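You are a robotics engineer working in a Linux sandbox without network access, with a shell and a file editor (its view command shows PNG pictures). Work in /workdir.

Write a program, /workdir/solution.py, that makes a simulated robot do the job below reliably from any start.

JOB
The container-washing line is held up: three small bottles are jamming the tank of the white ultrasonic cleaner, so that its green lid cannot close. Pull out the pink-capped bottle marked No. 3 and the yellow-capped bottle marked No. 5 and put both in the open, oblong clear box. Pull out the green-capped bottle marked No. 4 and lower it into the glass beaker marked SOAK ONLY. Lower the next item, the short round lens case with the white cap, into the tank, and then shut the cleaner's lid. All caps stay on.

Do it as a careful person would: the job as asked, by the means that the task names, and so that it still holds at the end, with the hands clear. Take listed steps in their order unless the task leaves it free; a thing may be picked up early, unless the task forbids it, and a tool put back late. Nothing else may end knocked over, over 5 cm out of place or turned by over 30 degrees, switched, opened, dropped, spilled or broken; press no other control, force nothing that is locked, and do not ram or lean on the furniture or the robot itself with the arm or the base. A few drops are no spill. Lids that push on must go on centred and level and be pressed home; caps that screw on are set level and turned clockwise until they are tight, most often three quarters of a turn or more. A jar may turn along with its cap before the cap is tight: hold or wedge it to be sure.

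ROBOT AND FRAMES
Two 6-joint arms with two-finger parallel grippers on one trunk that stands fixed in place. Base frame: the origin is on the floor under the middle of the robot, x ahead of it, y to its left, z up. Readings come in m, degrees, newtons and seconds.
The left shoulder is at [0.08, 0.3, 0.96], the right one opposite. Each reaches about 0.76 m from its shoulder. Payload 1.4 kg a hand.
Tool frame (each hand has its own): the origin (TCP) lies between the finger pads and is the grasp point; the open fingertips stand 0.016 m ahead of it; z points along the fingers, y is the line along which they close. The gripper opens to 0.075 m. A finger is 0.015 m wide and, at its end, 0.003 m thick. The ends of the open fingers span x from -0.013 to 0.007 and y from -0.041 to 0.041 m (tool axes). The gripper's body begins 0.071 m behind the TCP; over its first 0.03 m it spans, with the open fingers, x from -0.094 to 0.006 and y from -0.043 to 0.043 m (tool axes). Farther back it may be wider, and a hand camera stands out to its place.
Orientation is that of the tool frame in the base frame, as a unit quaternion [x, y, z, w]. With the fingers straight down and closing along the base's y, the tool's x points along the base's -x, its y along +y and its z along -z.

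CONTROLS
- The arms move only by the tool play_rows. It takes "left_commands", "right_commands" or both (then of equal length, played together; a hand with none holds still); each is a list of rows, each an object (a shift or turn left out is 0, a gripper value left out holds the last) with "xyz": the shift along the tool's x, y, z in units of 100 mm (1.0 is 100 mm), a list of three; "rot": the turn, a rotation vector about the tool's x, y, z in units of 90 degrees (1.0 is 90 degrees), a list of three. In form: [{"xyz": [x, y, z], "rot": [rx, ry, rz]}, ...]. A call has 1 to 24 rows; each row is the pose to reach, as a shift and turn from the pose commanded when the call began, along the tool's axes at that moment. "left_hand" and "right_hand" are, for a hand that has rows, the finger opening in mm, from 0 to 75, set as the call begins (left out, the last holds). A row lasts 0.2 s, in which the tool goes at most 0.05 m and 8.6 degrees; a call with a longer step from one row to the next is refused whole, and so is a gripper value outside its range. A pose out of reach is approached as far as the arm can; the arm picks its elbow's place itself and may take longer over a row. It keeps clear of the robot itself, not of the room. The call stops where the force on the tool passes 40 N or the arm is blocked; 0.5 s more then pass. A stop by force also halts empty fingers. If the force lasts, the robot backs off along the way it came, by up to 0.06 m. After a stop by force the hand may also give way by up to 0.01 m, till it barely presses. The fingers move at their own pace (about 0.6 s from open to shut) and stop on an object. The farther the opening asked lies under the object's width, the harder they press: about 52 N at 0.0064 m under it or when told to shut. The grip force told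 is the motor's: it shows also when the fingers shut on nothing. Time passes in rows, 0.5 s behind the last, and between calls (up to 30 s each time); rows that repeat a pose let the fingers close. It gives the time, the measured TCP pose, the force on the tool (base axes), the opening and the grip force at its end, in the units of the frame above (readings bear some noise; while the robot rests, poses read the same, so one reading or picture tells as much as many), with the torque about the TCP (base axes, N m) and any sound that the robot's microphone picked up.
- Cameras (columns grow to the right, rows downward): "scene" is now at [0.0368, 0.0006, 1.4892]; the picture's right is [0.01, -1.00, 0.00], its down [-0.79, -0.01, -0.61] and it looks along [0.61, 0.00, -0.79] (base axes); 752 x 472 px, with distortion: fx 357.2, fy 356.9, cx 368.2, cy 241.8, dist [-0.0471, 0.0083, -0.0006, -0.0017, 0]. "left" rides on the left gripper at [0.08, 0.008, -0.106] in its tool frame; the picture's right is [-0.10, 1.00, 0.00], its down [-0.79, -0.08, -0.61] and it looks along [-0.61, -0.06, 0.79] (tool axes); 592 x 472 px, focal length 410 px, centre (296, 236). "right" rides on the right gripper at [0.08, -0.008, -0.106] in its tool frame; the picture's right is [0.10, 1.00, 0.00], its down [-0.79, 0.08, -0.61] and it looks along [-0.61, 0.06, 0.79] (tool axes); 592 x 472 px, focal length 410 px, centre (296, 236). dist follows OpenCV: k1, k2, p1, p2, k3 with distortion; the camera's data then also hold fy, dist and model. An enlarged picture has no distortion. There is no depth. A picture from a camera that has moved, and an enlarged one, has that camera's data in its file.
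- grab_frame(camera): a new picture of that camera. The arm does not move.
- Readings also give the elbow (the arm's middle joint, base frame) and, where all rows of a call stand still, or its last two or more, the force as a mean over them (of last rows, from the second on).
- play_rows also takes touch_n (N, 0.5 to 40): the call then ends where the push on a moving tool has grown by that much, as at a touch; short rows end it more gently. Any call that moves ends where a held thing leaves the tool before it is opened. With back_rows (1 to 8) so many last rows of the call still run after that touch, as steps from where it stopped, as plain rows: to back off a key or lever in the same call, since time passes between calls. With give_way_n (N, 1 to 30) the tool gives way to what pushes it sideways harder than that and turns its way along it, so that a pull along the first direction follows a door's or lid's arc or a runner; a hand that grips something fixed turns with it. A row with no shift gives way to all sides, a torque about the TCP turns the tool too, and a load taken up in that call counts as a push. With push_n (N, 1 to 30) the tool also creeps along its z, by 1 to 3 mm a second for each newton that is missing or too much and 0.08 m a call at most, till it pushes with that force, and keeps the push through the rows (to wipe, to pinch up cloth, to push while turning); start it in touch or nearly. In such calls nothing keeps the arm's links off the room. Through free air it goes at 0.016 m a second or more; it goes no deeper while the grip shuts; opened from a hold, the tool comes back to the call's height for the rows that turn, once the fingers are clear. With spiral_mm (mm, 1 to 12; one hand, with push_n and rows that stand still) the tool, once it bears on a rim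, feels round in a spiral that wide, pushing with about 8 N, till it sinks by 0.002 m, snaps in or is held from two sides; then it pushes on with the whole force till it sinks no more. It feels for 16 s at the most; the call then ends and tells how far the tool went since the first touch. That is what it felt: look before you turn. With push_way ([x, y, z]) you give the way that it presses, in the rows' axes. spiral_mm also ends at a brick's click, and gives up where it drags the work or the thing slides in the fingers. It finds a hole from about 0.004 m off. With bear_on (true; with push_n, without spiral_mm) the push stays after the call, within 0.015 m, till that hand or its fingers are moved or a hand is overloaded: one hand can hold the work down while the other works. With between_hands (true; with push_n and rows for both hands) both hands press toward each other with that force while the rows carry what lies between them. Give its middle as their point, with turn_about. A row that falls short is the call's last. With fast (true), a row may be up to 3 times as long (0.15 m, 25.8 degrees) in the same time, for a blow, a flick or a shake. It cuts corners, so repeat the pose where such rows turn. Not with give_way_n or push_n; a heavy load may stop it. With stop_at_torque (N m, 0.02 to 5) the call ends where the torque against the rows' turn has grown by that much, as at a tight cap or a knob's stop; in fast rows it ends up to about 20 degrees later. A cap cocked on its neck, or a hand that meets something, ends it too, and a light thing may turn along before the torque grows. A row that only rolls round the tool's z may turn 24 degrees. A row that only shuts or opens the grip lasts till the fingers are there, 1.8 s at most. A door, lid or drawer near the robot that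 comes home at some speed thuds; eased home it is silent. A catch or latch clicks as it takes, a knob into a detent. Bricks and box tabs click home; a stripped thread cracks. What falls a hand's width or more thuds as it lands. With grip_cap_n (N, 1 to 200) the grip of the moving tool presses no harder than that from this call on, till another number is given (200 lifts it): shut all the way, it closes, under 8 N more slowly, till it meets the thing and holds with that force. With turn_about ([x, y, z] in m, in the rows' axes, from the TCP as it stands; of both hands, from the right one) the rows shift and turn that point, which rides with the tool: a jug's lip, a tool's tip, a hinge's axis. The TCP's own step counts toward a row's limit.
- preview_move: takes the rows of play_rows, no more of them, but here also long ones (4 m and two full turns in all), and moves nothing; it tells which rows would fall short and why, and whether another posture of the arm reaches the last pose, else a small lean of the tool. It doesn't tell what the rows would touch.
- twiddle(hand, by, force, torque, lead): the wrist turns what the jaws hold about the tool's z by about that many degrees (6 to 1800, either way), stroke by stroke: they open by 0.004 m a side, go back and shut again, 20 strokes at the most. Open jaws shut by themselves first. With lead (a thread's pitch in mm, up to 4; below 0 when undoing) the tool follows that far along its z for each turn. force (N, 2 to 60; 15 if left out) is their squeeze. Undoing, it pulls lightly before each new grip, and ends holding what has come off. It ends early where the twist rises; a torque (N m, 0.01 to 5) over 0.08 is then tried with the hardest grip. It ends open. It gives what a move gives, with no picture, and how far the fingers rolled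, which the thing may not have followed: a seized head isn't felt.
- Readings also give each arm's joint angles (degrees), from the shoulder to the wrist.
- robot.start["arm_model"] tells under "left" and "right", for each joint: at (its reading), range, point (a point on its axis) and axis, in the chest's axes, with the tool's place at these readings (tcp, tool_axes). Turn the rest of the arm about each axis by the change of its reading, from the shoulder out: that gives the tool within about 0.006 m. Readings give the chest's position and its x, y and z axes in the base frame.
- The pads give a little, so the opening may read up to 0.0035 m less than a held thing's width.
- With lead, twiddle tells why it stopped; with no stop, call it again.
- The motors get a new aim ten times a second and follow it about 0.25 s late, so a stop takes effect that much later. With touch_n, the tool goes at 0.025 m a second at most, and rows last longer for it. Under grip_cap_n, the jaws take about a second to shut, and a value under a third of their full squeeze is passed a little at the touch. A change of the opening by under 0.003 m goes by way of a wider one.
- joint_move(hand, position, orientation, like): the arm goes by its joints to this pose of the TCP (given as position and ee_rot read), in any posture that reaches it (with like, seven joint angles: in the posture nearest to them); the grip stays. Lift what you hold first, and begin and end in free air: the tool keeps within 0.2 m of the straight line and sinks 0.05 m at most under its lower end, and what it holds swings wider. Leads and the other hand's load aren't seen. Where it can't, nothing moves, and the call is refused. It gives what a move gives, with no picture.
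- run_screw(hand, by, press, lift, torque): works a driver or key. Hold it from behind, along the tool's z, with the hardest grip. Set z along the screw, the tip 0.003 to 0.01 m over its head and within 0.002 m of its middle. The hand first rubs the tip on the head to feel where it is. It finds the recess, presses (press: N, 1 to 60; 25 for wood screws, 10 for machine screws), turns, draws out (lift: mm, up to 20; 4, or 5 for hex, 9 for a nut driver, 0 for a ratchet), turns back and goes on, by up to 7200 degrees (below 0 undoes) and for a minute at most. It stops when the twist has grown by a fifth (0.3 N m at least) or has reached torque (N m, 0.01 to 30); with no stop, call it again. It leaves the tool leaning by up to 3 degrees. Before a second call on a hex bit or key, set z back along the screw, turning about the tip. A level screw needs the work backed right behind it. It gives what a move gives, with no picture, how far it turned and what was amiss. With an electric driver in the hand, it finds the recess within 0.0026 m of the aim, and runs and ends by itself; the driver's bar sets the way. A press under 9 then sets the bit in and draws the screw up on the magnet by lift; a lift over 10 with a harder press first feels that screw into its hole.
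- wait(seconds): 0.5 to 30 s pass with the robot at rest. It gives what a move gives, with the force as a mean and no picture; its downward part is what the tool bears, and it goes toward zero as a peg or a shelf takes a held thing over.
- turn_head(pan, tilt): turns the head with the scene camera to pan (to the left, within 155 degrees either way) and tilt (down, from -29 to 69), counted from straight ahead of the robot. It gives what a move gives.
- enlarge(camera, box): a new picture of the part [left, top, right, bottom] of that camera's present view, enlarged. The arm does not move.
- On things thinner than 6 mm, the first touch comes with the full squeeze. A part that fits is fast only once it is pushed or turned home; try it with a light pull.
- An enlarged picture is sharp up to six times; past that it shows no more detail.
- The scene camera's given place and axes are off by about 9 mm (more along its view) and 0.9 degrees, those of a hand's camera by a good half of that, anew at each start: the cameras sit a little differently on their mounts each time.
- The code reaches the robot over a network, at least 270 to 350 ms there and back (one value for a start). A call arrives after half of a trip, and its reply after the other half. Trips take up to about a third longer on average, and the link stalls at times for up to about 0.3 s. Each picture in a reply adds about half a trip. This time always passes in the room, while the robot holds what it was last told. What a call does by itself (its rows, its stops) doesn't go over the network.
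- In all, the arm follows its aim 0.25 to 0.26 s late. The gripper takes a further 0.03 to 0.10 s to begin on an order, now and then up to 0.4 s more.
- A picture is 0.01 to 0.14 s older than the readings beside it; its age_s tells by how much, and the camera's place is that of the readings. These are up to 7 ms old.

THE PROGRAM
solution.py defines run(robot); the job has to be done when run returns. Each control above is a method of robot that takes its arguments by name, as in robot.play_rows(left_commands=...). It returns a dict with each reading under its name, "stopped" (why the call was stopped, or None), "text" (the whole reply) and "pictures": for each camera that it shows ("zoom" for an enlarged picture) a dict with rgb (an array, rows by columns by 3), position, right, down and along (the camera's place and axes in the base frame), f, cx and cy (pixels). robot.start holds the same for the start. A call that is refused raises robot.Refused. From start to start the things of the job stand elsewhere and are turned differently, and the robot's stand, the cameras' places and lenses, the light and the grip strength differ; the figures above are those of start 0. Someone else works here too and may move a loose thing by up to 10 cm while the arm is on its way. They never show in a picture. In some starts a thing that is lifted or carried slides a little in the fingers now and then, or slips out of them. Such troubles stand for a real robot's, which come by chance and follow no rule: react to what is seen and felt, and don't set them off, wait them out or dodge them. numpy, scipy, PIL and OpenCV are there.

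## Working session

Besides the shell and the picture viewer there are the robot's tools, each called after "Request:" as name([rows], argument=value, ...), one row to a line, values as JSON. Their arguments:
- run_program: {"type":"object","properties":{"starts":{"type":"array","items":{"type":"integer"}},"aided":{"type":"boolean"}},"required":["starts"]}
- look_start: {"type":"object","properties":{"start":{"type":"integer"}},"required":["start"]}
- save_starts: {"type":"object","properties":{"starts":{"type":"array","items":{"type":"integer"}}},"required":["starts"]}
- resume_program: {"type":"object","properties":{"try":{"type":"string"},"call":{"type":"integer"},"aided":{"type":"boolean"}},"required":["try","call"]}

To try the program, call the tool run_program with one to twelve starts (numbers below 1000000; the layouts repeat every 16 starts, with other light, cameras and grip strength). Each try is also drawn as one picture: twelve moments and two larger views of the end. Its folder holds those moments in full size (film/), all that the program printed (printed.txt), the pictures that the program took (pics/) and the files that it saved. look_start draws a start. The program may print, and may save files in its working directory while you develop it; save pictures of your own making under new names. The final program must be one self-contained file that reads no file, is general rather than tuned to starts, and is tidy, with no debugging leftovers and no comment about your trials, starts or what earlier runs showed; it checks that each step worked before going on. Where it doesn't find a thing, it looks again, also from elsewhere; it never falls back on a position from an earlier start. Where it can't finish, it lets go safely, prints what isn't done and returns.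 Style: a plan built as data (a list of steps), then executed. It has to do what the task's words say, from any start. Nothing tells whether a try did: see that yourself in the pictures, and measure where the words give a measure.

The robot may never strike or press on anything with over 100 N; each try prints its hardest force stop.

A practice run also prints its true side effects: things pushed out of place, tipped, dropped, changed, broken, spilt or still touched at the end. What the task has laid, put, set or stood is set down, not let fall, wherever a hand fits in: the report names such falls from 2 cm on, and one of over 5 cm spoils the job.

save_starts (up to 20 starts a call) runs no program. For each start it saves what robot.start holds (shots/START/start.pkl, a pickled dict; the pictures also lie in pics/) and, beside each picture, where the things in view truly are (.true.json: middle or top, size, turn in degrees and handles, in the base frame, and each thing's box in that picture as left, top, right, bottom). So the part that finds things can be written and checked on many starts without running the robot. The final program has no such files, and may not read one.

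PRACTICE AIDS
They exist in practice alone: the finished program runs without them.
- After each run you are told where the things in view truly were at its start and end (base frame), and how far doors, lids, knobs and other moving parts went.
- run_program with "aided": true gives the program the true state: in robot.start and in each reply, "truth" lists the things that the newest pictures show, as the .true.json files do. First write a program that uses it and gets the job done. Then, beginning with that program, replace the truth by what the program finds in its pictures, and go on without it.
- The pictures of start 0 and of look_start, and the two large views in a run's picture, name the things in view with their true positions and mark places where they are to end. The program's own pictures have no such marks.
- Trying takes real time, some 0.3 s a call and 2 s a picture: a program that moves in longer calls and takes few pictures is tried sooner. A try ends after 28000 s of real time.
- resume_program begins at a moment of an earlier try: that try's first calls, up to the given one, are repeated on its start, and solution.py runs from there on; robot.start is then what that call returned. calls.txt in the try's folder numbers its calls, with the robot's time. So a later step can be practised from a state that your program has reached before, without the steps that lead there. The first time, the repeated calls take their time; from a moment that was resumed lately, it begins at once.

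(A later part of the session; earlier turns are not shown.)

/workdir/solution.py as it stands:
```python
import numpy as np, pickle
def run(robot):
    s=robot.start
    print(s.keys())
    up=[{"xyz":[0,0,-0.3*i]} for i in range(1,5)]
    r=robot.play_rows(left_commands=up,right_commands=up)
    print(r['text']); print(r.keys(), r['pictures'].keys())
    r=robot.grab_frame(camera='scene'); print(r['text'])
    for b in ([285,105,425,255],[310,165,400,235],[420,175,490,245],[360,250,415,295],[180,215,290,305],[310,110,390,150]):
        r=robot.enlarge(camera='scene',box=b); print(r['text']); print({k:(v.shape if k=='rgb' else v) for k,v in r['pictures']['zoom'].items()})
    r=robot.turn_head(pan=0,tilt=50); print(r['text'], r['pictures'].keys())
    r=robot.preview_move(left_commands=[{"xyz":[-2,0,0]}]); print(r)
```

Request:
run_program(starts=[0], aided=true)

```text
start 0: the program ran to its end; ended at 7 s after 10 calls; force stops 0; side effects: none; picture: runs/002_start0/film.png
truly, at the start (base frame, m): travel bottle middle [0.6, 0.088, 0.902], turned -90.0 degrees; travel box middle [0.493, 0.336, 0.83], turned 35.0 degrees; travel bottle middle [0.6, 0.04, 0.902], turned -90.0 degrees; travel bottle middle [0.6, -0.008, 0.902], turned -90.0 degrees; soaking beaker middle [0.588, -0.207, 0.847], turned 70.0 degrees; ultrasonic cleaner middle [0.602, 0.04, 0.859], turned -90.0 degrees; ultrasonic cleaner lid middle [0.667, 0.04, 0.99], turned to 88.0 degrees (shut 0.0, open 105.0); dial middle [0.47, -0.33, 0.848], turned to 0.0 degrees (shut 0.0, open 355.0); kitchen timer middle [0.47, -0.33, 0.817], turned -90.0 degrees; ultrasonic cleaner time key middle [0.532, 0.084, 0.853], slid to -0.0 (shut 0.0, open 0.002); sponge middle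 [0.47, 0.54, 0.816]; lens case cap middle [0.44, -0.04, 0.833], turned -90.0 degrees; travel bottle cap middle [0.6, 0.088, 0.935], turned -90.0 degrees; kitchen roll middle [0.7, -0.33, 0.915], turned -90.0 degrees; spray bottle trigger middle [0.663, 0.42, 1.025], turned to -0.0 degrees (shut 0.0, open 20.0); ultrasonic cleaner start key middle [0.532, -0.004, 0.853], slid to -0.0 (shut 0.0, open 0.002)
truly, at the end (base frame, m): travel bottle middle [0.6, 0.088, 0.902], turned -90.0 degrees; travel box middle [0.493, 0.336, 0.83], turned 35.0 degrees; travel bottle middle [0.6, 0.04, 0.902], turned -90.0 degrees; travel bottle middle [0.6, -0.008, 0.902], turned -90.0 degrees; soaking beaker middle [0.588, -0.207, 0.847], turned 70.0 degrees; ultrasonic cleaner middle [0.602, 0.04, 0.859], turned -90.0 degrees; ultrasonic cleaner lid middle [0.667, 0.04, 0.99], turned to 88.0 degrees (shut 0.0, open 105.0); dial middle [0.47, -0.33, 0.848], turned to 0.0 degrees (shut 0.0, open 355.0); kitchen timer middle [0.47, -0.33, 0.817], turned -90.0 degrees; ultrasonic cleaner time key middle [0.532, 0.084, 0.853], slid to -0.0 (shut 0.0, open 0.002); travel bottle cap middle [0.6, 0.088, 0.935], turned -90.0 degrees; lens case cap middle [0.44, -0.04, 0.833], turned -90.0 degrees; kitchen roll middle [0.7, -0.33, 0.915], turned -90.0 degrees; sponge middle [0.47, 0.54, 0.816]; travel bottle cap middle [0.6, 0.04, 0.935], turned -90.0 degrees; spray bottle middle [0.7, 0.42, 0.935], turned 0.0 degrees
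truly, parts that move: ultrasonic cleaner lid turns from 0 (shut) to 105 (open) degrees: 88 at the start, 88 to 88 on the way, 88 at the end; dial turns from 0 (shut) to 355 (open) degrees: 0 at the start, 0 to 0 on the way, 0 at the end; ultrasonic cleaner time key slides from 0 (shut) to 2 (open) mm: -0 at the start, -0 to -0 on the way, -0 at the end; spray bottle trigger turns from 0 (shut) to 20 (open) degrees: -0 at the start, -0 to -0 on the way, -0 at the end; ultrasonic cleaner start key slides from 0 (shut) to 2 (open) mm: -0 at the start, -0 to -0 on the way, -0 at the end
base axes)', 'truth': [{'name': 'travel bottle', 'centre': [0.6, 0.088, 0.902], 'size': [0.034, 0.034, 0.08], 'yaw': -90.0, 'tilt': 0, 'foot_top_z': [0.862, 0.941]}, {'name': 'travel box', 'centre': [0.493, 0.336, 0.83], 'size': [0.162, 0.09, 0.061], 'yaw': 35.0, 'tilt': 0, 'foot_top_z': [0.8, 0.861]}, {'name': 'travel bottle', 'centre': [0.6, 0.04, 0.902], 'size': [0.034, 0.034, 0.08], 'yaw': -90.0, 'tilt': 0, 'foot_top_z': [0.862, 0.941]}, {'name': 'travel bottle', 'centre': [0.6, -0.008, 0.902], 'size': [0.034, 0.034, 0.08], 'yaw': -90.0, 'tilt': 0, 'foot_top_z': [0.862, 0.941]}, {'name': 'soaking beaker', 'centre': [0.588, -0.207, 0.847], 'size': [0.075, 0.071, 0.095], 'yaw': 70.0, 'tilt': 0, 'foot_top_z': [0.8, 0.895]}, {'name': 'ultrasonic cleaner', 'centre': [0.602, 0.04, 0.859], 'size': [0.214, 0.138, 0.118], 'yaw': -90.0, 'tilt': 0, 'foot_top_z': [0.8, 0.918]}, {'name': 'ultrasonic cleaner lid', 'centre': [0.667, 0.04, 0.99], 'handles': [[0.665, 0.04, 1.062]], 'moves': 'turns', 'axis': [0.0, 1.0, 0.0], 'pivot': [0.668, 0.04, 0.922], 'now': 88.0, 'shut_open': [0.0, 105.0]}, {'name': 'dial', 'centre': [0.47, -0.33, 0.848], 'moves': 'turns', 'axis': [0.0, 0.0, -1.0], 'pivot': [0.47, -0.33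, 0.839], 'now': 0.0, 'shut_open': [0.0, 355.0]}, {'name': 'kitchen timer', 'centre': [0.47, -0.33, 0.817], 'size': [0.062, 0.062, 0.034], 'yaw': -90.0, 'tilt': 0, 'foot_top_z': [0.8, 0.834]}, {'name': 'ultrasonic cleaner time key', 'centre': [0.532, 0.084, 0.853], 'handles': [[0.53, 0.084, 0.853]], 'moves': 'slides', 'axis': [1.0, 0.0, 0.0], 'now': -0.0, 'shut_open': [0.0, 0.002]}, {'name': 'travel bottle cap', 'centre': [0.6, 0.088, 0.935], 'size': [0.026, 0.026, 0.022], 'yaw': -90.0, 'tilt': 0, 'foot_top_z': [0.924, 0.947]}, {'name': 'lens case cap', 'centre': [0.44, -0.04, 0.833], 'size': [0.038, 0.038, 0.012], 'yaw': -90.0, 'tilt': 0, 'foot_top_z': [0.827, 0.839]}, {'name': 'kitchen roll', 'centre': [0.7, -0.33, 0.915], 'size': [0.112, 0.112, 0.23], 'yaw': -90.0, 'tilt': 0, 'foot_top_z': [0.8, 1.03]}, {'name': 'sponge', 'centre': [0.47, 0.54, 0.816], 'corners': [[0.506, 0.5, 0.803], [0.493, 0.589, 0.803], [0.434, 0.58, 0.817], [0.447, 0.491, 0.829]], 'top_z': 0.832}, {'name': 'travel bottle cap', 'centre': [0.6, 0.04, 0.935], 'size': [0.026, 0.026, 0.022], 'yaw': -90.0, 'tilt': 0, 'foot_top_z': [0.924, 0.947]}, {'name': 'spray bottle', 'centre': [0.7, 0.42, 0.935], 'size': [0.111, 0.058, 0.27], 'yaw': 0.0, 'tilt': 0, 'foot_top_z': [0.8, 1.07]}], 'pictures': {}}
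```

```bash
cd /workdir; ls -R runs/002_start0; cut -c1-600 runs/002_start0/printed.txt | grep -v '^truth' | head -120; cat runs/002_start0/calls.txt
```

```text
runs/002_start0:
calls.txt
film
film.png
pics
printed.txt
solution.py

runs/002_start0/film:
00_0s.png
01_0s.png
02_2s.png
03_2s.png
04_2s.png
05_2s.png
06_7s.png
07_7s.png
08_7s.png
09_7s.png
10_7s.png
11_7s.png

runs/002_start0/pics:
000_left.json
000_left.png
000_right.json
000_right.png
000_scene.json
000_scene.png
002_scene.json
002_scene.png
003_zoom.json
003_zoom.png
004_zoom.json
004_zoom.png
005_zoom.json
005_zoom.png
006_zoom.json
006_zoom.png
007_zoom.json
007_zoom.png
008_zoom.json
008_zoom.png
dict_keys(['stopped', 'text', 'time', 'left_position', 'left_ee_rot', 'left_contact_force', 'left_wrist_torque', 'left_width', 'left_finger_force', 'left_joint angles', 'left_elbow', 'right_position', 'right_ee_rot', 'right_contact_force', 'right_wrist_torque', 'right_width', 'right_finger_force', 'right_joint angles', 'right_elbow', 'chest position', 'chest axes', 'head pan, tilt', 'truth', 'pictures', 'arm_model'])
time: 1.5
left_position: [0.3953, 0.2995, 1.0041]
left_ee_rot: [0.004, 1.0, 0.004, -0.003]
left_contact_force: [-8.6, -0.2, -5.3]
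left_wrist_torque: [-0.01, -0.02, 0.01]
left_width: 0.0749
left_finger_force: 0.1
left_joint angles: [0.3, 25.2, 0.0, 68.2, 86.9, 90.4, -0.3]
left_elbow: [0.1925, 0.2998, 1.1989]
right_position: [0.3971, -0.3028, 1.0033]
right_ee_rot: [-0.001, 1.0, -0.004, 0.004]
right_contact_force: [-8.5, 0.1, -4.6]
right_wrist_torque: [-0.03, -0.07, -0.02]
right_width: 0.0751
right_finger_force: 0.1
right_joint angles: [-0.2, 24.8, 0.0, 68.8, 85.9, 90.4, -0.3]
right_elbow: [0.1886, -0.299, 1.2017]
left joints allow a turn about the tool's z of: [120.0, -120.0]
right joints allow a turn about the tool's z of: [120.0, -120.0]
chest position: [-0.0002, 0.0001, 0.96]
chest axes: [[1.0, 0.0, 0.0], [0.0, 1.0, 0.0], [0.0, 0.0, 1.0]]
head pan, tilt: [0.4, 52.2]
dict_keys(['stopped', 'text', 'time', 'left_position', 'left_ee_rot', 'left_contact_force', 'left_wrist_torque', 'left_width', 'left_finger_force', 'left_joint angles', 'left_elbow', 'right_position', 'right_ee_rot', 'right_contact_force', 'right_wrist_torque', 'right_width', 'right_finger_force', 'right_joint angles', 'right_elbow', "left joints allow a turn about the tool's z of", "right joints allow a turn about the tool's z of", 'chest position', 'chest axes', 'head pan, tilt', 'truth', 'pictures']) dict_keys([])
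taken
3.12 times; it has an f, cx and cy of its own
{'position': array([3.6800e-02, 6.0000e-04, 1.4892e+00]), 'right': array([ 0.0077, -1.    ,  0.    ]), 'down': array([-0.7897, -0.0061, -0.6135]), 'along': array([ 0.6134,  0.0047, -0.7897]), 'f': 1113.3, 'cx': 417.0, 'cy': 430.1, 'age_s': 0.119, 'rgb': (472, 752, 3)}
6.71 times; it has an f, cx and cy of its own
{'position': array([3.6800e-02, 6.0000e-04, 1.4892e+00]), 'right': array([ 0.0077, -1.    ,  0.    ]), 'down': array([-0.7897, -0.0061, -0.6135]), 'along': array([ 0.6134,  0.0047, -0.7897]), 'f': 2398.1, 'cx': 464.3, 'cy': 517.2, 'age_s': 0.103, 'rgb': (472, 752, 3)}
6.68 times; it has an f, cx and cy of its own
{'position': array([3.6800e-02, 6.0000e-04, 1.4892e+00]), 'right': array([ 0.0077, -1.    ,  0.    ]), 'down': array([-0.7897, -0.0061, -0.6135]), 'along': array([ 0.6134,  0.0047, -0.7897]), 'f': 2386.3, 'cx': -207.9, 'cy': 449.9, 'age_s': 0.125, 'rgb': (472, 752, 3)}
10.43 times; it has an f, cx and cy of its own
{'position': array([3.6800e-02, 6.0000e-04, 1.4892e+00]), 'right': array([ 0.0077, -1.    ,  0.    ]), 'down': array([-0.7897, -0.0061, -0.6135]), 'along': array([ 0.6134,  0.0047, -0.7897]), 'f': 3726.9, 'cx': 173.8, 'cy': -85.7, 'age_s': 0.103, 'rgb': (472, 752, 3)}
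5.17 times; it has an f, cx and cy of its own
{'position': array([3.6800e-02, 6.0000e-04, 1.4892e+00]), 'right': array([ 0.0077, -1.    ,  0.    ]), 'down': array([-0.7897, -0.0061, -0.6135]), 'along': array([ 0.6134,  0.0047, -0.7897]), 'f': 1847.3, 'cx': 1070.6, 'cy': 139.8, 'age_s': 0.127, 'rgb': (472, 752, 3)}
9.35 times; it has an f, cx and cy of its own
{'position': array([3.6800e-02, 6.0000e-04, 1.4892e+00]), 'right': array([ 0.0077, -1.    ,  0.    ]), 'down': array([-0.7897, -0.0061, -0.6135]), 'along': array([ 0.6134,  0.0047, -0.7897]), 'f': 3338.8, 'cx': 546.4, 'cy': 1286.6, 'age_s': 0.118, 'rgb': (472, 752, 3)}
time: 6.5
left_position: [0.3956, 0.2998, 1.0048]
left_ee_rot: [0.004, 1.0, 0.004, -0.002]
left_contact_force: [-3.5, -0.6, -2.2]
left_wrist_torque: [-0.02, 0.0, 0.02]
left_width: 0.0749
left_finger_force: 0.0
left_joint angles: [0.3, 25.2, 0.0, 68.1, 87.0, 90.4, -0.2]
left_elbow: [0.1926, 0.2974, 1.1988]
right_position: [0.3976, -0.3023, 1.0037]
right_ee_rot: [-0.001, 1.0, -0.004, 0.006]
right_contact_force: [-4.3, -0.1, -2.5]
right_wrist_torque: [-0.01, -0.07, 0.04]
right_width: 0.0751
right_finger_force: 0.0
right_joint angles: [-0.2, 24.8, 0.0, 68.7, 85.8, 90.4, -0.3]
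right_elbow: [0.1917, -0.2989, 1.2004]
chest position: [-0.0002, 0.0001, 0.96]
chest axes: [[1.0, 0.0, 0.0], [0.0, 1.0, 0.0], [0.0, 0.0, 1.0]]
head pan, tilt: [0.0, 50.0] dict_keys([])
{'stopped': None, 'text': 'left hand would fall short: row 1 (row 1: joint 4 at its end (1 is at the shoulder); short by 0.191 m and 0.0 degrees; no clear posture reaches the last pose from here; it does with the tool turned by [0.0, -30.0, 0.0] degrees about the base axes)', 'left hand would fall short': 'row 1 (row 1: joint 4 at its end (1 is at the shoulder); short by 0.191 m and 0.0 degrees; no clear posture reaches the last pose from here; it does with the tool turned by [0.0, -30.0, 0.0] degrees about the base axes)', 'truth': [{'name': 'travel bottle', 'centre': [0.6, 0.088, 0.902], 'si
1 1.5 s play_rows
2 1.9 s grab_frame
3 2.4 s enlarge
4 2.9 s enlarge
5 3.4 s enlarge
6 3.9 s enlarge
7 4.5 s enlarge
8 4.9 s enlarge
9 6.5 s turn_head
10 6.9 s preview_move
```

View /workdir/runs/002_start0/film.png

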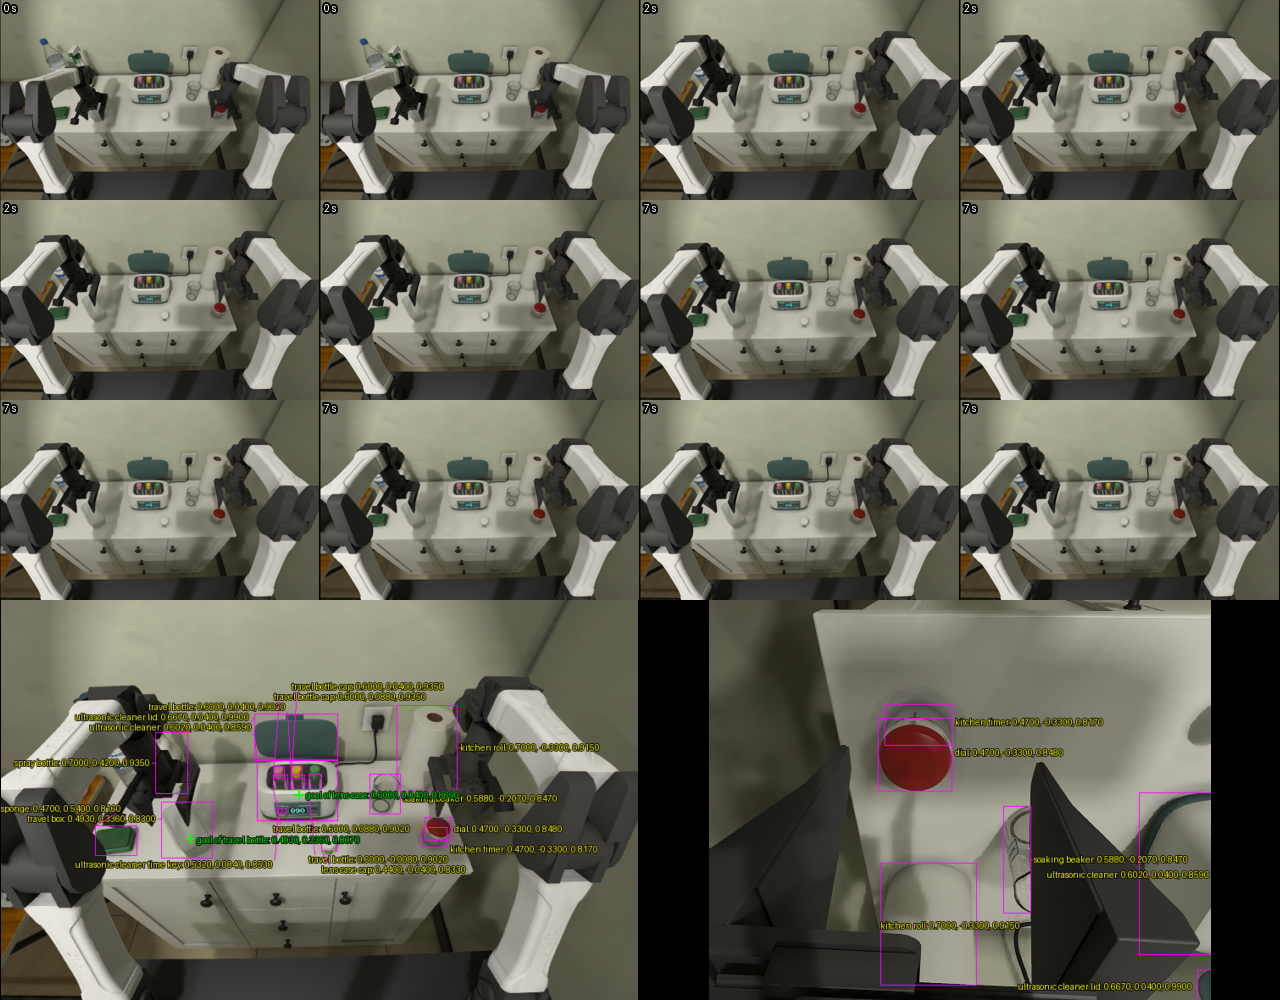

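```bash
cd /workdir; cat > dev/mont.py <<'E'
import sys
from PIL import Image, ImageDraw
def mont(files,out,cols=2,scale=1.0,label=True):
    ims=[Image.open(f).convert('RGB') if isinstance(f,str) else Image.fromarray(f) for f in files]
    w=int(max(i.width for i in ims)*scale);h=int(max(i.height for i in ims)*scale)
    rows=(len(ims)+cols-1)//cols
    M=Image.new('RGB',(w*cols,h*rows))
    for k,i in enumerate(ims):
        if scale!=1: i=i.resize((int(i.width*scale),int(i.height*scale)),Image.LANCZOS)
        if label and isinstance(files[k],str): ImageDraw.Draw(i).text((3,3),'/'.join(files[k].split('/')[-3:]).replace('pics/','').replace('film/',''),fill=(255,255,0))
        M.paste(i,((k%cols)*w,(k//cols)*h))
    M.save(out)
if __name__=='__main__':
    mont(sys.argv[4:],sys.argv[1],int(sys.argv[2]),float(sys.argv[3]))
E
python3 dev/mont.py /tmp/m.png 2 1 runs/002_start0/pics/00[3-8]_zoom.png
```

```text
(no output)
```

View /tmp/m.png

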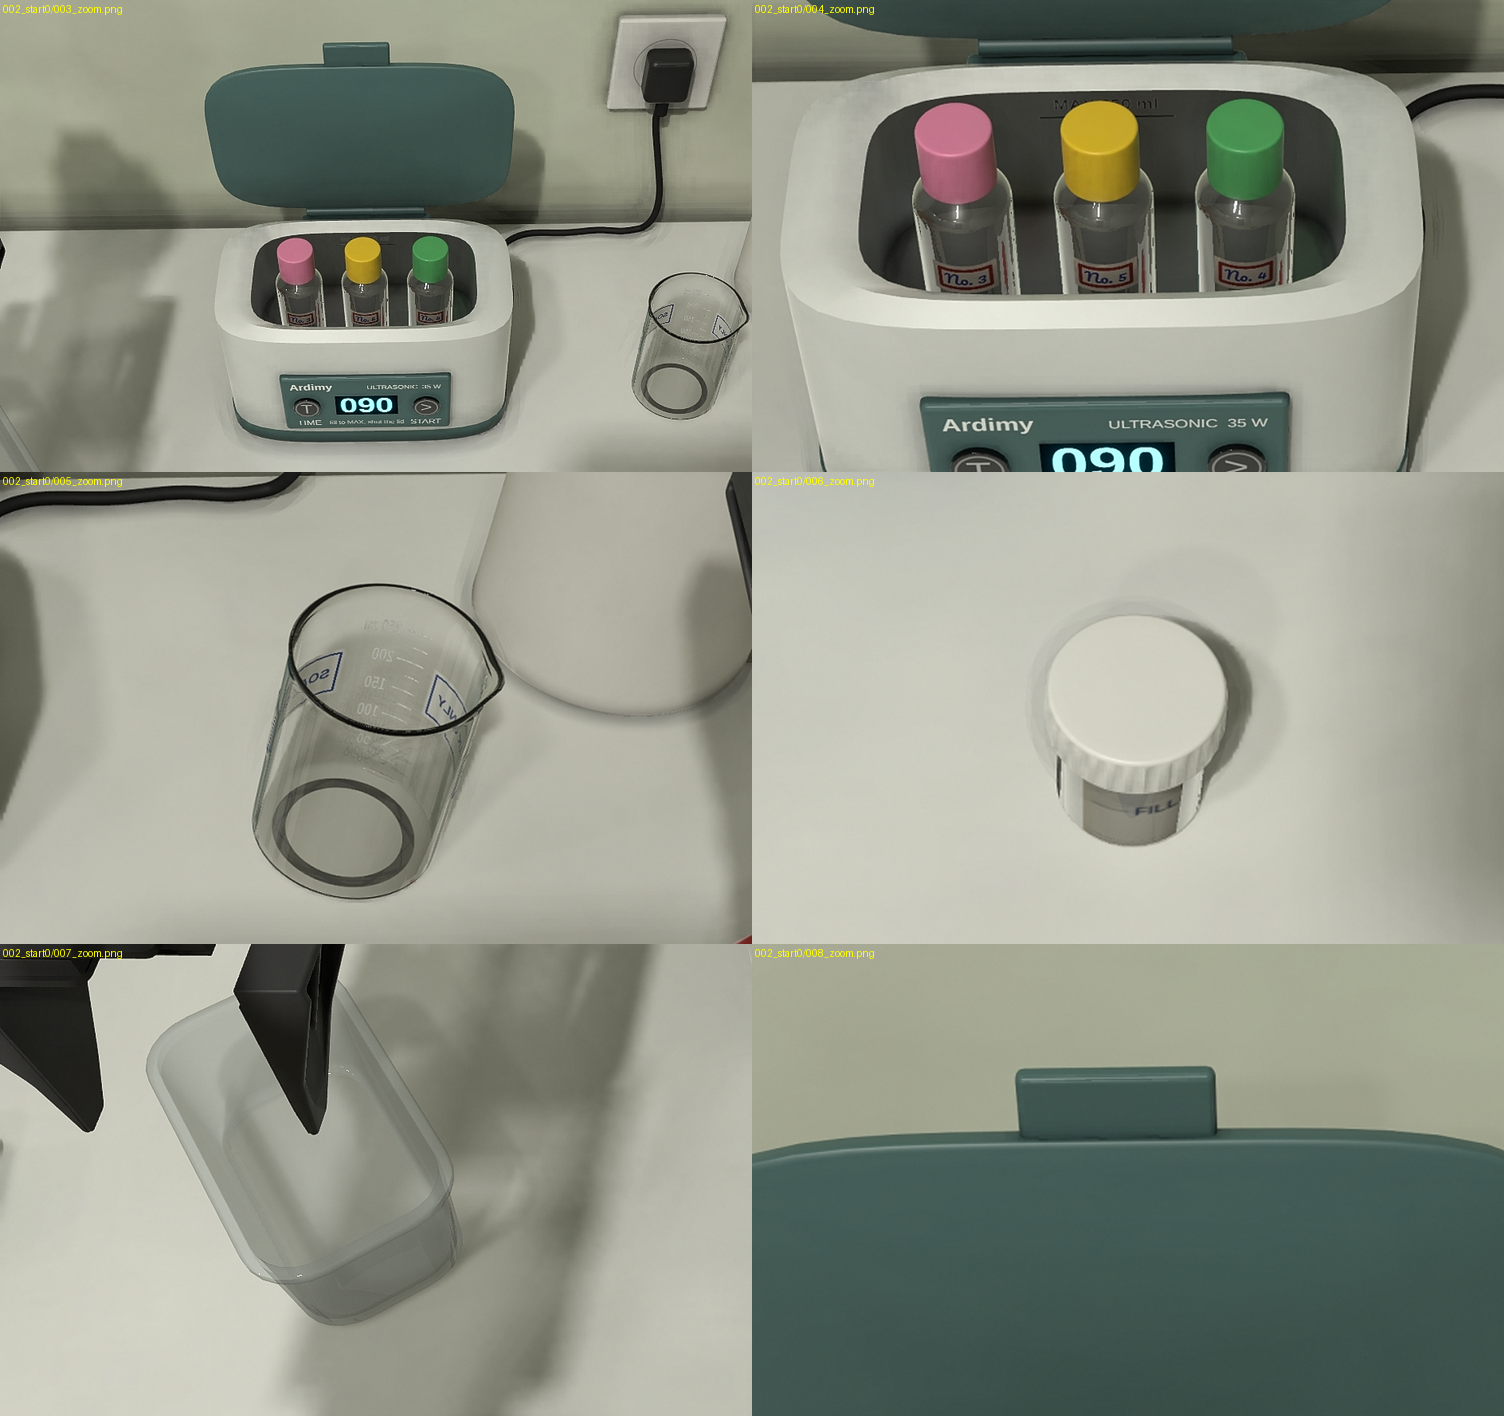

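```bash
cd /workdir; cat > dev/kin.py <<'E'
import numpy as np
from scipy.spatial.transform import Rotation as Rot
def rotv(v): return Rot.from_rotvec(v).as_matrix()
def aim(yaw,pitch,roll=0):
    y,p=np.radians([yaw,pitch])
    z=np.array([np.sin(p)*np.cos(y),np.sin(p)*np.sin(y),-np.cos(p)])
    yy=np.array([-np.sin(y),np.cos(y),0])
    R=np.column_stack([np.cross(yy,z),yy,z])
    return R@rotv([0,0,np.radians(roll)])
class Kin:
    def __init__(s,m,chest=(0,0,0.96)):
        k=[i for i in range(7) if m['range'][i][1]>m['range'][i][0]]
        s.k=k
        s.at=np.radians(np.array(m['at'])[k]); s.rng=np.radians(np.array(m['range'])[k])
        s.pt=np.array(m['point'])[k]+chest; s.ax=np.array(m['axis'])[k]; s.ax/=np.linalg.norm(s.ax,axis=1)[:,None]
        s.tcp=np.array(m['tcp'])+chest; s.R=Rot.from_matrix(np.array(m['tool_axes']).T).as_matrix()
    def fk(s,q):
        R=np.eye(3);t=np.zeros(3);P=[];A=[]
        Rs=Rot.from_rotvec(s.ax*(q-s.at)[:,None]).as_matrix()
        for i in range(6):
            P.append(R@s.pt[i]+t);A.append(R@s.ax[i])
            t=R@(s.pt[i]-Rs[i]@s.pt[i])+t; R=R@Rs[i]
        return R@s.tcp+t,R@s.R,np.array(P),np.array(A)
    def ik(s,p,R,q=None):
        q=s.at.copy() if q is None else q.copy()
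        for it in range(60):
            p0,R0,P,A=s.fk(q)
            e=np.r_[p-p0,0.3*Rot.from_matrix(R@R0.T).as_rotvec()]
            if np.linalg.norm(e)<2e-4: return q
            J=np.vstack([np.cross(A,p0-P).T,0.3*A.T])
            dq=J.T@np.linalg.solve(J@J.T+1e-4*np.eye(6),e)
            q=np.clip(q+dq*min(1,0.4/np.abs(dq).max()),s.rng[:,0],s.rng[:,1])
        return None
if __name__=='__main__':
    import pickle
    d=pickle.load(open('shots/0/start.pkl','rb'))
    K=Kin(d['arm_model']['left'])
    for z in (0.88,0.935,1.0,1.06):
        for th in (20,30,40,45,50,55,60,65,70,80,90):
            out=[]
            for lim in (45,35,25,16):
                best=None;q=None
                for r in np.arange(0.45,0.8,0.003):
                    q=K.ik(np.array([0.06+r,0.3,z]),aim(0,th),q)
                    if q is None or np.degrees(q[2])<lim: break
                    best=r
                out.append(round(best,3) if best else None)
            print(z,th,*out)
E
python3 dev/kin.py
```

```text
0.88 20 0.531 0.54 0.549 0.549
0.88 30 0.576 0.585 0.591 0.594
0.88 40 0.618 0.63 0.636 0.639
0.88 45 0.639 0.651 0.657 0.66
0.88 50 0.66 0.669 0.678 0.678
0.88 55 0.678 0.69 0.696 0.699
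0.88 60 0.696 0.705 0.714 0.714
0.88 65 0.711 0.72 0.729 0.729
0.88 70 0.726 0.735 0.741 0.744
0.88 80 0.744 0.756 0.762 0.765
0.88 90 None None None None
0.935 20 0.507 0.519 0.525 0.528
0.935 30 0.555 0.564 0.573 0.573
0.935 40 0.6 0.612 0.618 0.621
0.935 45 0.624 0.633 0.639 0.642
0.935 50 0.645 0.654 0.663 0.663
0.935 55 0.666 0.675 0.681 0.684
0.935 60 0.684 0.693 0.702 0.702
0.935 65 0.702 0.711 0.717 0.72
0.935 70 0.717 0.726 0.735 0.735
0.935 80 0.741 0.75 0.759 0.759
0.935 90 0.756 0.765 0.771 0.774
1.0 20 0.471 0.483 0.489 0.492
1.0 30 0.519 0.531 0.537 0.54
1.0 40 0.567 0.579 0.588 0.591
1.0 45 0.591 0.603 0.612 0.615
1.0 50 0.615 0.627 0.636 0.639
1.0 55 0.639 0.651 0.657 0.66
1.0 60 0.66 0.672 0.678 0.681
1.0 65 0.681 0.693 0.699 0.702
1.0 70 0.699 0.711 0.717 0.72
1.0 80 0.729 0.738 0.747 0.747
1.0 90 0.75 0.759 0.765 0.768
1.06 20 None None None None
1.06 30 0.474 0.486 0.495 0.498
1.06 40 0.525 0.54 0.546 0.549
1.06 45 0.552 0.567 0.573 0.576
1.06 50 0.579 0.591 0.6 0.603
1.06 55 0.606 0.618 0.624 0.627
1.06 60 0.63 0.642 0.648 0.651
1.06 65 0.654 0.663 0.672 0.675
1.06 70 0.675 0.684 0.693 0.696
1.06 80 0.708 0.72 0.726 0.729
1.06 90 0.735 0.744 0.753 0.756
```

```bash
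cd /workdir; cat > dev/base.py <<'E'
import numpy as np, pickle, cv2
from scipy.spatial.transform import Rotation as Rot
def rotv(v): return Rot.from_rotvec(v).as_matrix()
def aim(yaw,pitch,roll=0):
    y,p=np.radians([yaw,pitch])
    z=np.array([np.sin(p)*np.cos(y),np.sin(p)*np.sin(y),-np.cos(p)])
    yy=np.array([-np.sin(y),np.cos(y),0])
    R=np.column_stack([np.cross(yy,z),yy,z])
    return R@rotv([0,0,np.radians(roll)])
SH={'left':np.array([0.06,0.3]),'right':np.array([0.06,-0.3])}
def radial(h,p): d=np.array(p[:2])-SH[h]; return np.degrees(np.arctan2(d[1],d[0]))
class B:
    def __init__(s,robot): s.r=robot; s.last=robot.start; s.log=[]
    def pose(s,h): return np.array(s.last[h+'_position']),Rot.from_quat(s.last[h+'_ee_rot']).as_matrix()
    def rows(s,h,p,R,n):
        p0,R0=s.pose(h); d=R0.T@(np.array(p)-p0); w=Rot.from_matrix(R0.T@R).as_rotvec()
        return [{'xyz':list(d*10*i/n),'rot':list(w/(np.pi/2)*i/n)} for i in range(1,n+1)]
    def go(s,h,p,R=None,step=0.03,hold=0,grip=None,**kw):
        p0,R0=s.pose(h)
        if R is None: R=R0
        n=int(max(1,np.ceil(np.linalg.norm(np.array(p)-p0)/step),np.ceil(Rot.from_matrix(R0.T@R).magnitude()/np.radians(7))))
        rows=s.rows(h,p,R,n); rows+=[rows[-1]]*hold
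        if grip is not None: kw[h+'_hand']=grip
        s.last=s.r.play_rows(**{h+'_commands':rows},**kw)
        p1,R1=s.pose(h)
        print(h,'t',s.last['time'],'aim',np.round(p,4),'err mm',np.round((p1-p)*1000,1),'rot',np.round(np.degrees(Rot.from_matrix(R1@R.T).as_rotvec()),1),'F',s.last[h+'_contact_force'],'w',s.last[h+'_width'],s.last[h+'_finger_force'],s.last['stopped'] or '', [l for l in s.last['text'].split('\n') if 'sound' in l or 'heard' in l])
        return s.last
    def grip(s,h,w,**kw):
        s.last=s.r.play_rows(**{h+'_commands':[{'xyz':[0,0,0]}]*3,h+'_hand':w},**kw)
        print(h,'grip',w,s.last[h+'_width'],s.last[h+'_finger_force'],s.last[h+'_contact_force'],s.last['stopped'])
    def keep(s,tag,pic,r):
        s.log.append(dict(tag=tag,pic=pic,state={k:v for k,v in s.last.items() if k!='pictures'},truth=r.get('truth')))
        return pic
    def grab(s,c,tag=''):
        r=s.r.grab_frame(camera=c); return s.keep(tag or c,r['pictures'][c],r)
    def zoom(s,c,box,tag=''):
        r=s.r.enlarge(camera=c,box=[int(b) for b in box]); return s.keep(tag or 'zoom',r['pictures']['zoom'],r)
    def zoom_at(s,cam,p,z,tag=''):
        u,v=project(cam,p); w,h=376/z,236/z
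        u=np.clip(u,w,752-w);v=np.clip(v,h,472-h)
        return s.zoom('scene',[u-w,v-h,u+w,v+h],tag)
    def save(s): pickle.dump(s.log,open('log.pkl','wb'))
def project(c,p):
    d=np.asarray(p)-c['position']; z=d@c['along']; x=d@c['right']/z;y=d@c['down']/z
    if 'dist' in c:
        k1,k2,p1,p2,k3=c['dist'];r2=x*x+y*y;g=1+k1*r2+k2*r2*r2
        x,y=x*g+2*p1*x*y+p2*(r2+2*x*x),y*g+p1*(r2+2*y*y)+2*p2*x*y
    return np.stack([c['cx']+c['f']*x,c['cy']+c.get('fy',c['f'])*y],-1)
def T(r,name): return [t for t in r['truth'] if t['name']==name]
E
cat > dev/e1.py <<'E'
def run(robot):
    b=B(robot); s=robot.start
    for h in ('left','right'):
        p,R=b.pose(h); b.go(h,p+[0,0,0.1])
    b.last=robot.turn_head(pan=0,tilt=50); cam=b.grab('scene')
    h='left'
    # side views of the gripper
    b.go(h,[0.40,0.15,1.08],aim(-40,60))
    for k,(p,R,w) in enumerate([([0.42,0.0,1.1],aim(-80,90,-90),75),([0.42,0.0,1.1],aim(-80,90,-45),30),([0.42,0.0,1.1],aim(-80,90,0),30),([0.42,0.0,1.1],aim(-80,90,45),30),([0.42,0.0,1.1],aim(-80,90,100),30)]):
        b.go(h,p,R,grip=w)
        p,R=b.pose(h)
        b.zoom_at(cam,p-R[:,2]*0.08,2.0,'g%d'%k)
    b.go(h,[0.45,0.15,1.05],aim(-25,65),grip=75)
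    b.grab('left')
    c=np.array(T(s,'ultrasonic cleaner')[0]['centre'])-[0.002,0,0]
    pk=np.array([c[0],c[1]+0.048,0.935]); R=aim(radial(h,pk),55)
    for d in (0.14,0.09,0.05):
        b.go(h,pk-R[:,2]*d,R,grip=44); b.grab('left')
    b.zoom_at(cam,pk,3)
    b.go(h,pk,R); b.grab('left');b.zoom_at(cam,pk,3)
    b.grip(h,0); b.grab('left');b.zoom_at(cam,pk,3)
    b.go(h,b.pose(h)[0]+[0,0,0.08],step=0.015); b.grab('left');b.zoom_at(cam,pk+[0,0,0.05],3)
    print(T(robot.grab_frame(camera='scene'),'travel bottle'))
    b.save()
E
cat dev/base.py dev/e1.py > solution.py
```

```text
(no output)
```

Request:
run_program(starts=[0], aided=true)

```text
start 0: the program ran to its end; ended at 43 s after 34 calls; force stops 0; side effects: spare bottle/cap is still touched; picture: runs/003_start0/film.png
truly, at the start (base frame, m): travel bottle middle [0.6, 0.088, 0.902], turned -90.0 degrees; travel box middle [0.493, 0.336, 0.83], turned 35.0 degrees; travel bottle middle [0.6, 0.04, 0.902], turned -90.0 degrees; travel bottle middle [0.6, -0.008, 0.902], turned -90.0 degrees; soaking beaker middle [0.588, -0.207, 0.847], turned 70.0 degrees; ultrasonic cleaner middle [0.602, 0.04, 0.859], turned -90.0 degrees; ultrasonic cleaner lid middle [0.667, 0.04, 0.99], turned to 88.0 degrees (shut 0.0, open 105.0); dial middle [0.47, -0.33, 0.848], turned to 0.0 degrees (shut 0.0, open 355.0); kitchen timer middle [0.47, -0.33, 0.817], turned -90.0 degrees; ultrasonic cleaner time key middle [0.532, 0.084, 0.853], slid to -0.0 (shut 0.0, open 0.002); sponge middle [0.47, 0.54, 0.816]; lens case cap middle [0.44, -0.04, 0.833], turned -90.0 degrees; travel bottle cap middle [0.6, 0.088, 0.935], turned -90.0 degrees; kitchen roll middle [0.7, -0.33, 0.915], turned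 -90.0 degrees; spray bottle trigger middle [0.663, 0.42, 1.025], turned to -0.0 degrees (shut 0.0, open 20.0); ultrasonic cleaner start key middle [0.532, -0.004, 0.853], slid to -0.0 (shut 0.0, open 0.002)
truly, at the end (base frame, m): travel bottle middle [0.603, 0.087, 0.968], turned -90.0 degrees; travel box middle [0.493, 0.336, 0.83], turned 35.0 degrees; travel bottle middle [0.6, 0.04, 0.902], turned -90.0 degrees; travel bottle middle [0.6, -0.008, 0.902], turned -90.0 degrees; soaking beaker middle [0.588, -0.207, 0.847], turned 70.0 degrees; ultrasonic cleaner middle [0.602, 0.04, 0.859], turned -90.0 degrees; ultrasonic cleaner lid middle [0.667, 0.04, 0.99], turned to 88.0 degrees (shut 0.0, open 105.0); travel bottle cap middle [0.603, 0.087, 1.001], turned -90.0 degrees; travel bottle cap middle [0.6, 0.04, 0.935], turned -90.0 degrees; travel bottle cap middle [0.6, -0.008, 0.935], turned -90.0 degrees; dial middle [0.47, -0.33, 0.848], turned to 0.0 degrees (shut 0.0, open 355.0); ultrasonic cleaner time key middle [0.532, 0.084, 0.853], slid to -0.0 (shut 0.0, open 0.002); kitchen timer middle [0.47, -0.33, 0.817], turned -90.0 degrees; ultrasonic cleaner start key middle [0.532, -0.004, 0.853], slid to -0.0 (shut 0.0, open 0.002); lens case cap middle [0.44, -0.04, 0.833], turned -90.0 degrees; kitchen roll middle [0.7, -0.33, 0.915], turned -90.0 degrees
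truly, parts that move: ultrasonic cleaner lid turns from 0 (shut) to 105 (open) degrees: 88 at the start, 88 to 88 on the way, 88 at the end; dial turns from 0 (shut) to 355 (open) degrees: 0 at the start, 0 to 0 on the way, 0 at the end; ultrasonic cleaner time key slides from 0 (shut) to 2 (open) mm: -0 at the start, -0 to -0 on the way, -0 at the end; spray bottle trigger turns from 0 (shut) to 20 (open) degrees: -0 at the start, -0 to -0 on the way, -0 at the end; ultrasonic cleaner start key slides from 0 (shut) to 2 (open) mm: -0 at the start, -0 to -0 on the way, -0 at the end
left t 1.5 aim [0.3967 0.2992 0.9853] err mm [-0.9  0.3 -4.1] rot [0.1 0.7 0.1] F [-3.9, -0.2, -3.6] w 0.0749 0.1  []
right t 3.2 aim [ 0.3985 -0.303   0.9845] err mm [-0.6  0.1 -4. ] rot [ 0.1  0.7 -0. ] F [-3.0, -0.2, -2.9] w 0.0751 0.0  []
left t 8.2 aim [0.4  0.15 1.08] err mm [1.3 1.  1.7] rot [-0.  -0.1  0.7] F [5.4, 0.5, 4.8] w 0.0749 0.1  []
left t 11.9 aim [0.42 0.   1.1 ] err mm [-4.  -1.2  8.2] rot [-0.1 -1.2 -0.3] F [-2.9, 2.4, 2.2] w 0.0749 0.1  []
left t 14.6 aim [0.42 0.   1.1 ] err mm [  2.1   1.  -10. ] rot [ 0.3  1.4 -0.5] F [-0.3, 1.3, -2.4] w 0.0305 0.2  []
left t 17.4 aim [0.42 0.   1.1 ] err mm [ 0.  -0.2  2.7] rot [-0.1 -0.3 -0.2] F [0.8, 1.4, -1.9] w 0.0305 0.1  []
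left t 20.2 aim [0.42 0.   1.1 ] err mm [-0.7 -0.7 -0.8] rot [-0.   0.3 -0.3] F [4.1, -1.4, 0.8] w 0.0305 0.1  []
left t 23.1 aim [0.42 0.   1.1 ] err mm [-0.9  0.6  6.8] rot [-0.3 -1.   0.5] F [-0.3, 1.7, 2.5] w 0.0305 0.1  []
left t 28.0 aim [0.45 0.15 1.05] err mm [-4.  -1.6 -4.9] rot [ 0.3  0.1 -0.3] F [-5.7, 1.7, -4.1] w 0.0751 0.0  []
left t 29.9 aim [0.4933 0.1299 1.0153] err mm [1.3 3.2 2.1] rot [-0.1 -0.1  0.1] F [-6.6, 3.7, -2.6] w 0.0438 0.1  []
left t 31.6 aim [0.5314 0.1149 0.9866] err mm [-1.9  2.3 -2. ] rot [ 0.1  0.7 -0. ] F [-4.2, 2.6, -0.9] w 0.0438 0.0  []
left t 33.4 aim [0.5619 0.103  0.9637] err mm [ 0.8 -0.8 -0.2] rot [ 0.2  0.2 -0.1] F [-5.8, 3.2, -0.2] w 0.0438 0.0  []
left t 35.7 aim [0.6   0.088 0.935] err mm [-0.1  0.3  1.7] rot [-0.1 -0.1  0.1] F [-8.2, 3.1, -1.1] w 0.0438 0.1  []
left grip 0 0.0255 52.5 [-5.1, 1.5, -0.1] None
left t 41.6 aim [0.6004 0.0878 1.0175] err mm [  2.8  -1.2 -14. ] rot [ 0.4  1.  -0.1] F [-1.1, 0.8, -3.4] w 0.0255 52.3  []
[{'name': 'travel bottle', 'centre': [0.603, 0.087, 0.967], 'size': [0.034, 0.034, 0.08], 'yaw': -90.0, 'tilt': 1, 'foot_top_z': [0.927, 1.008]}, {'name': 'travel bottle', 'centre': [0.6, 0.04, 0.902], 'size': [0.034, 0.034, 0.08], 'yaw': -90.0, 'tilt': 0, 'foot_top_z': [0.862, 0.941]}, {'name': 'travel bottle', 'centre': [0.6, -0.008, 0.902], 'size': [0.034, 0.034, 0.08], 'yaw': -90.0, 'tilt': 0, 'foot_top_z': [0.862, 0.941]}]
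```

```bash
cd /workdir; ls runs/003_start0/ runs/003_start0/pics | grep -v json; python3 dev/mont.py /tmp/m.png 2 1 $(ls runs/003_start0/pics/*zoom.png | head -6);  python3 dev/mont.py /tmp/m2.png 3 0.9 $(ls runs/003_start0/pics/*left.png | tail -7) $(ls runs/003_start0/pics/*zoom.png | tail -2)
```

```text
runs/003_start0/:
calls.txt
film
film.png
log.pkl
pics
printed.txt
solution.py

runs/003_start0/pics:
000_left.png
000_right.png
000_scene.png
004_scene.png
008_zoom.png
010_zoom.png
013_zoom.png
015_zoom.png
018_zoom.png
020_left.png
023_left.png
025_left.png
027_left.png
028_zoom.png
031_left.png
032_zoom.png
034_left.png
035_zoom.png
038_left.png
039_zoom.png
040_scene.png
```

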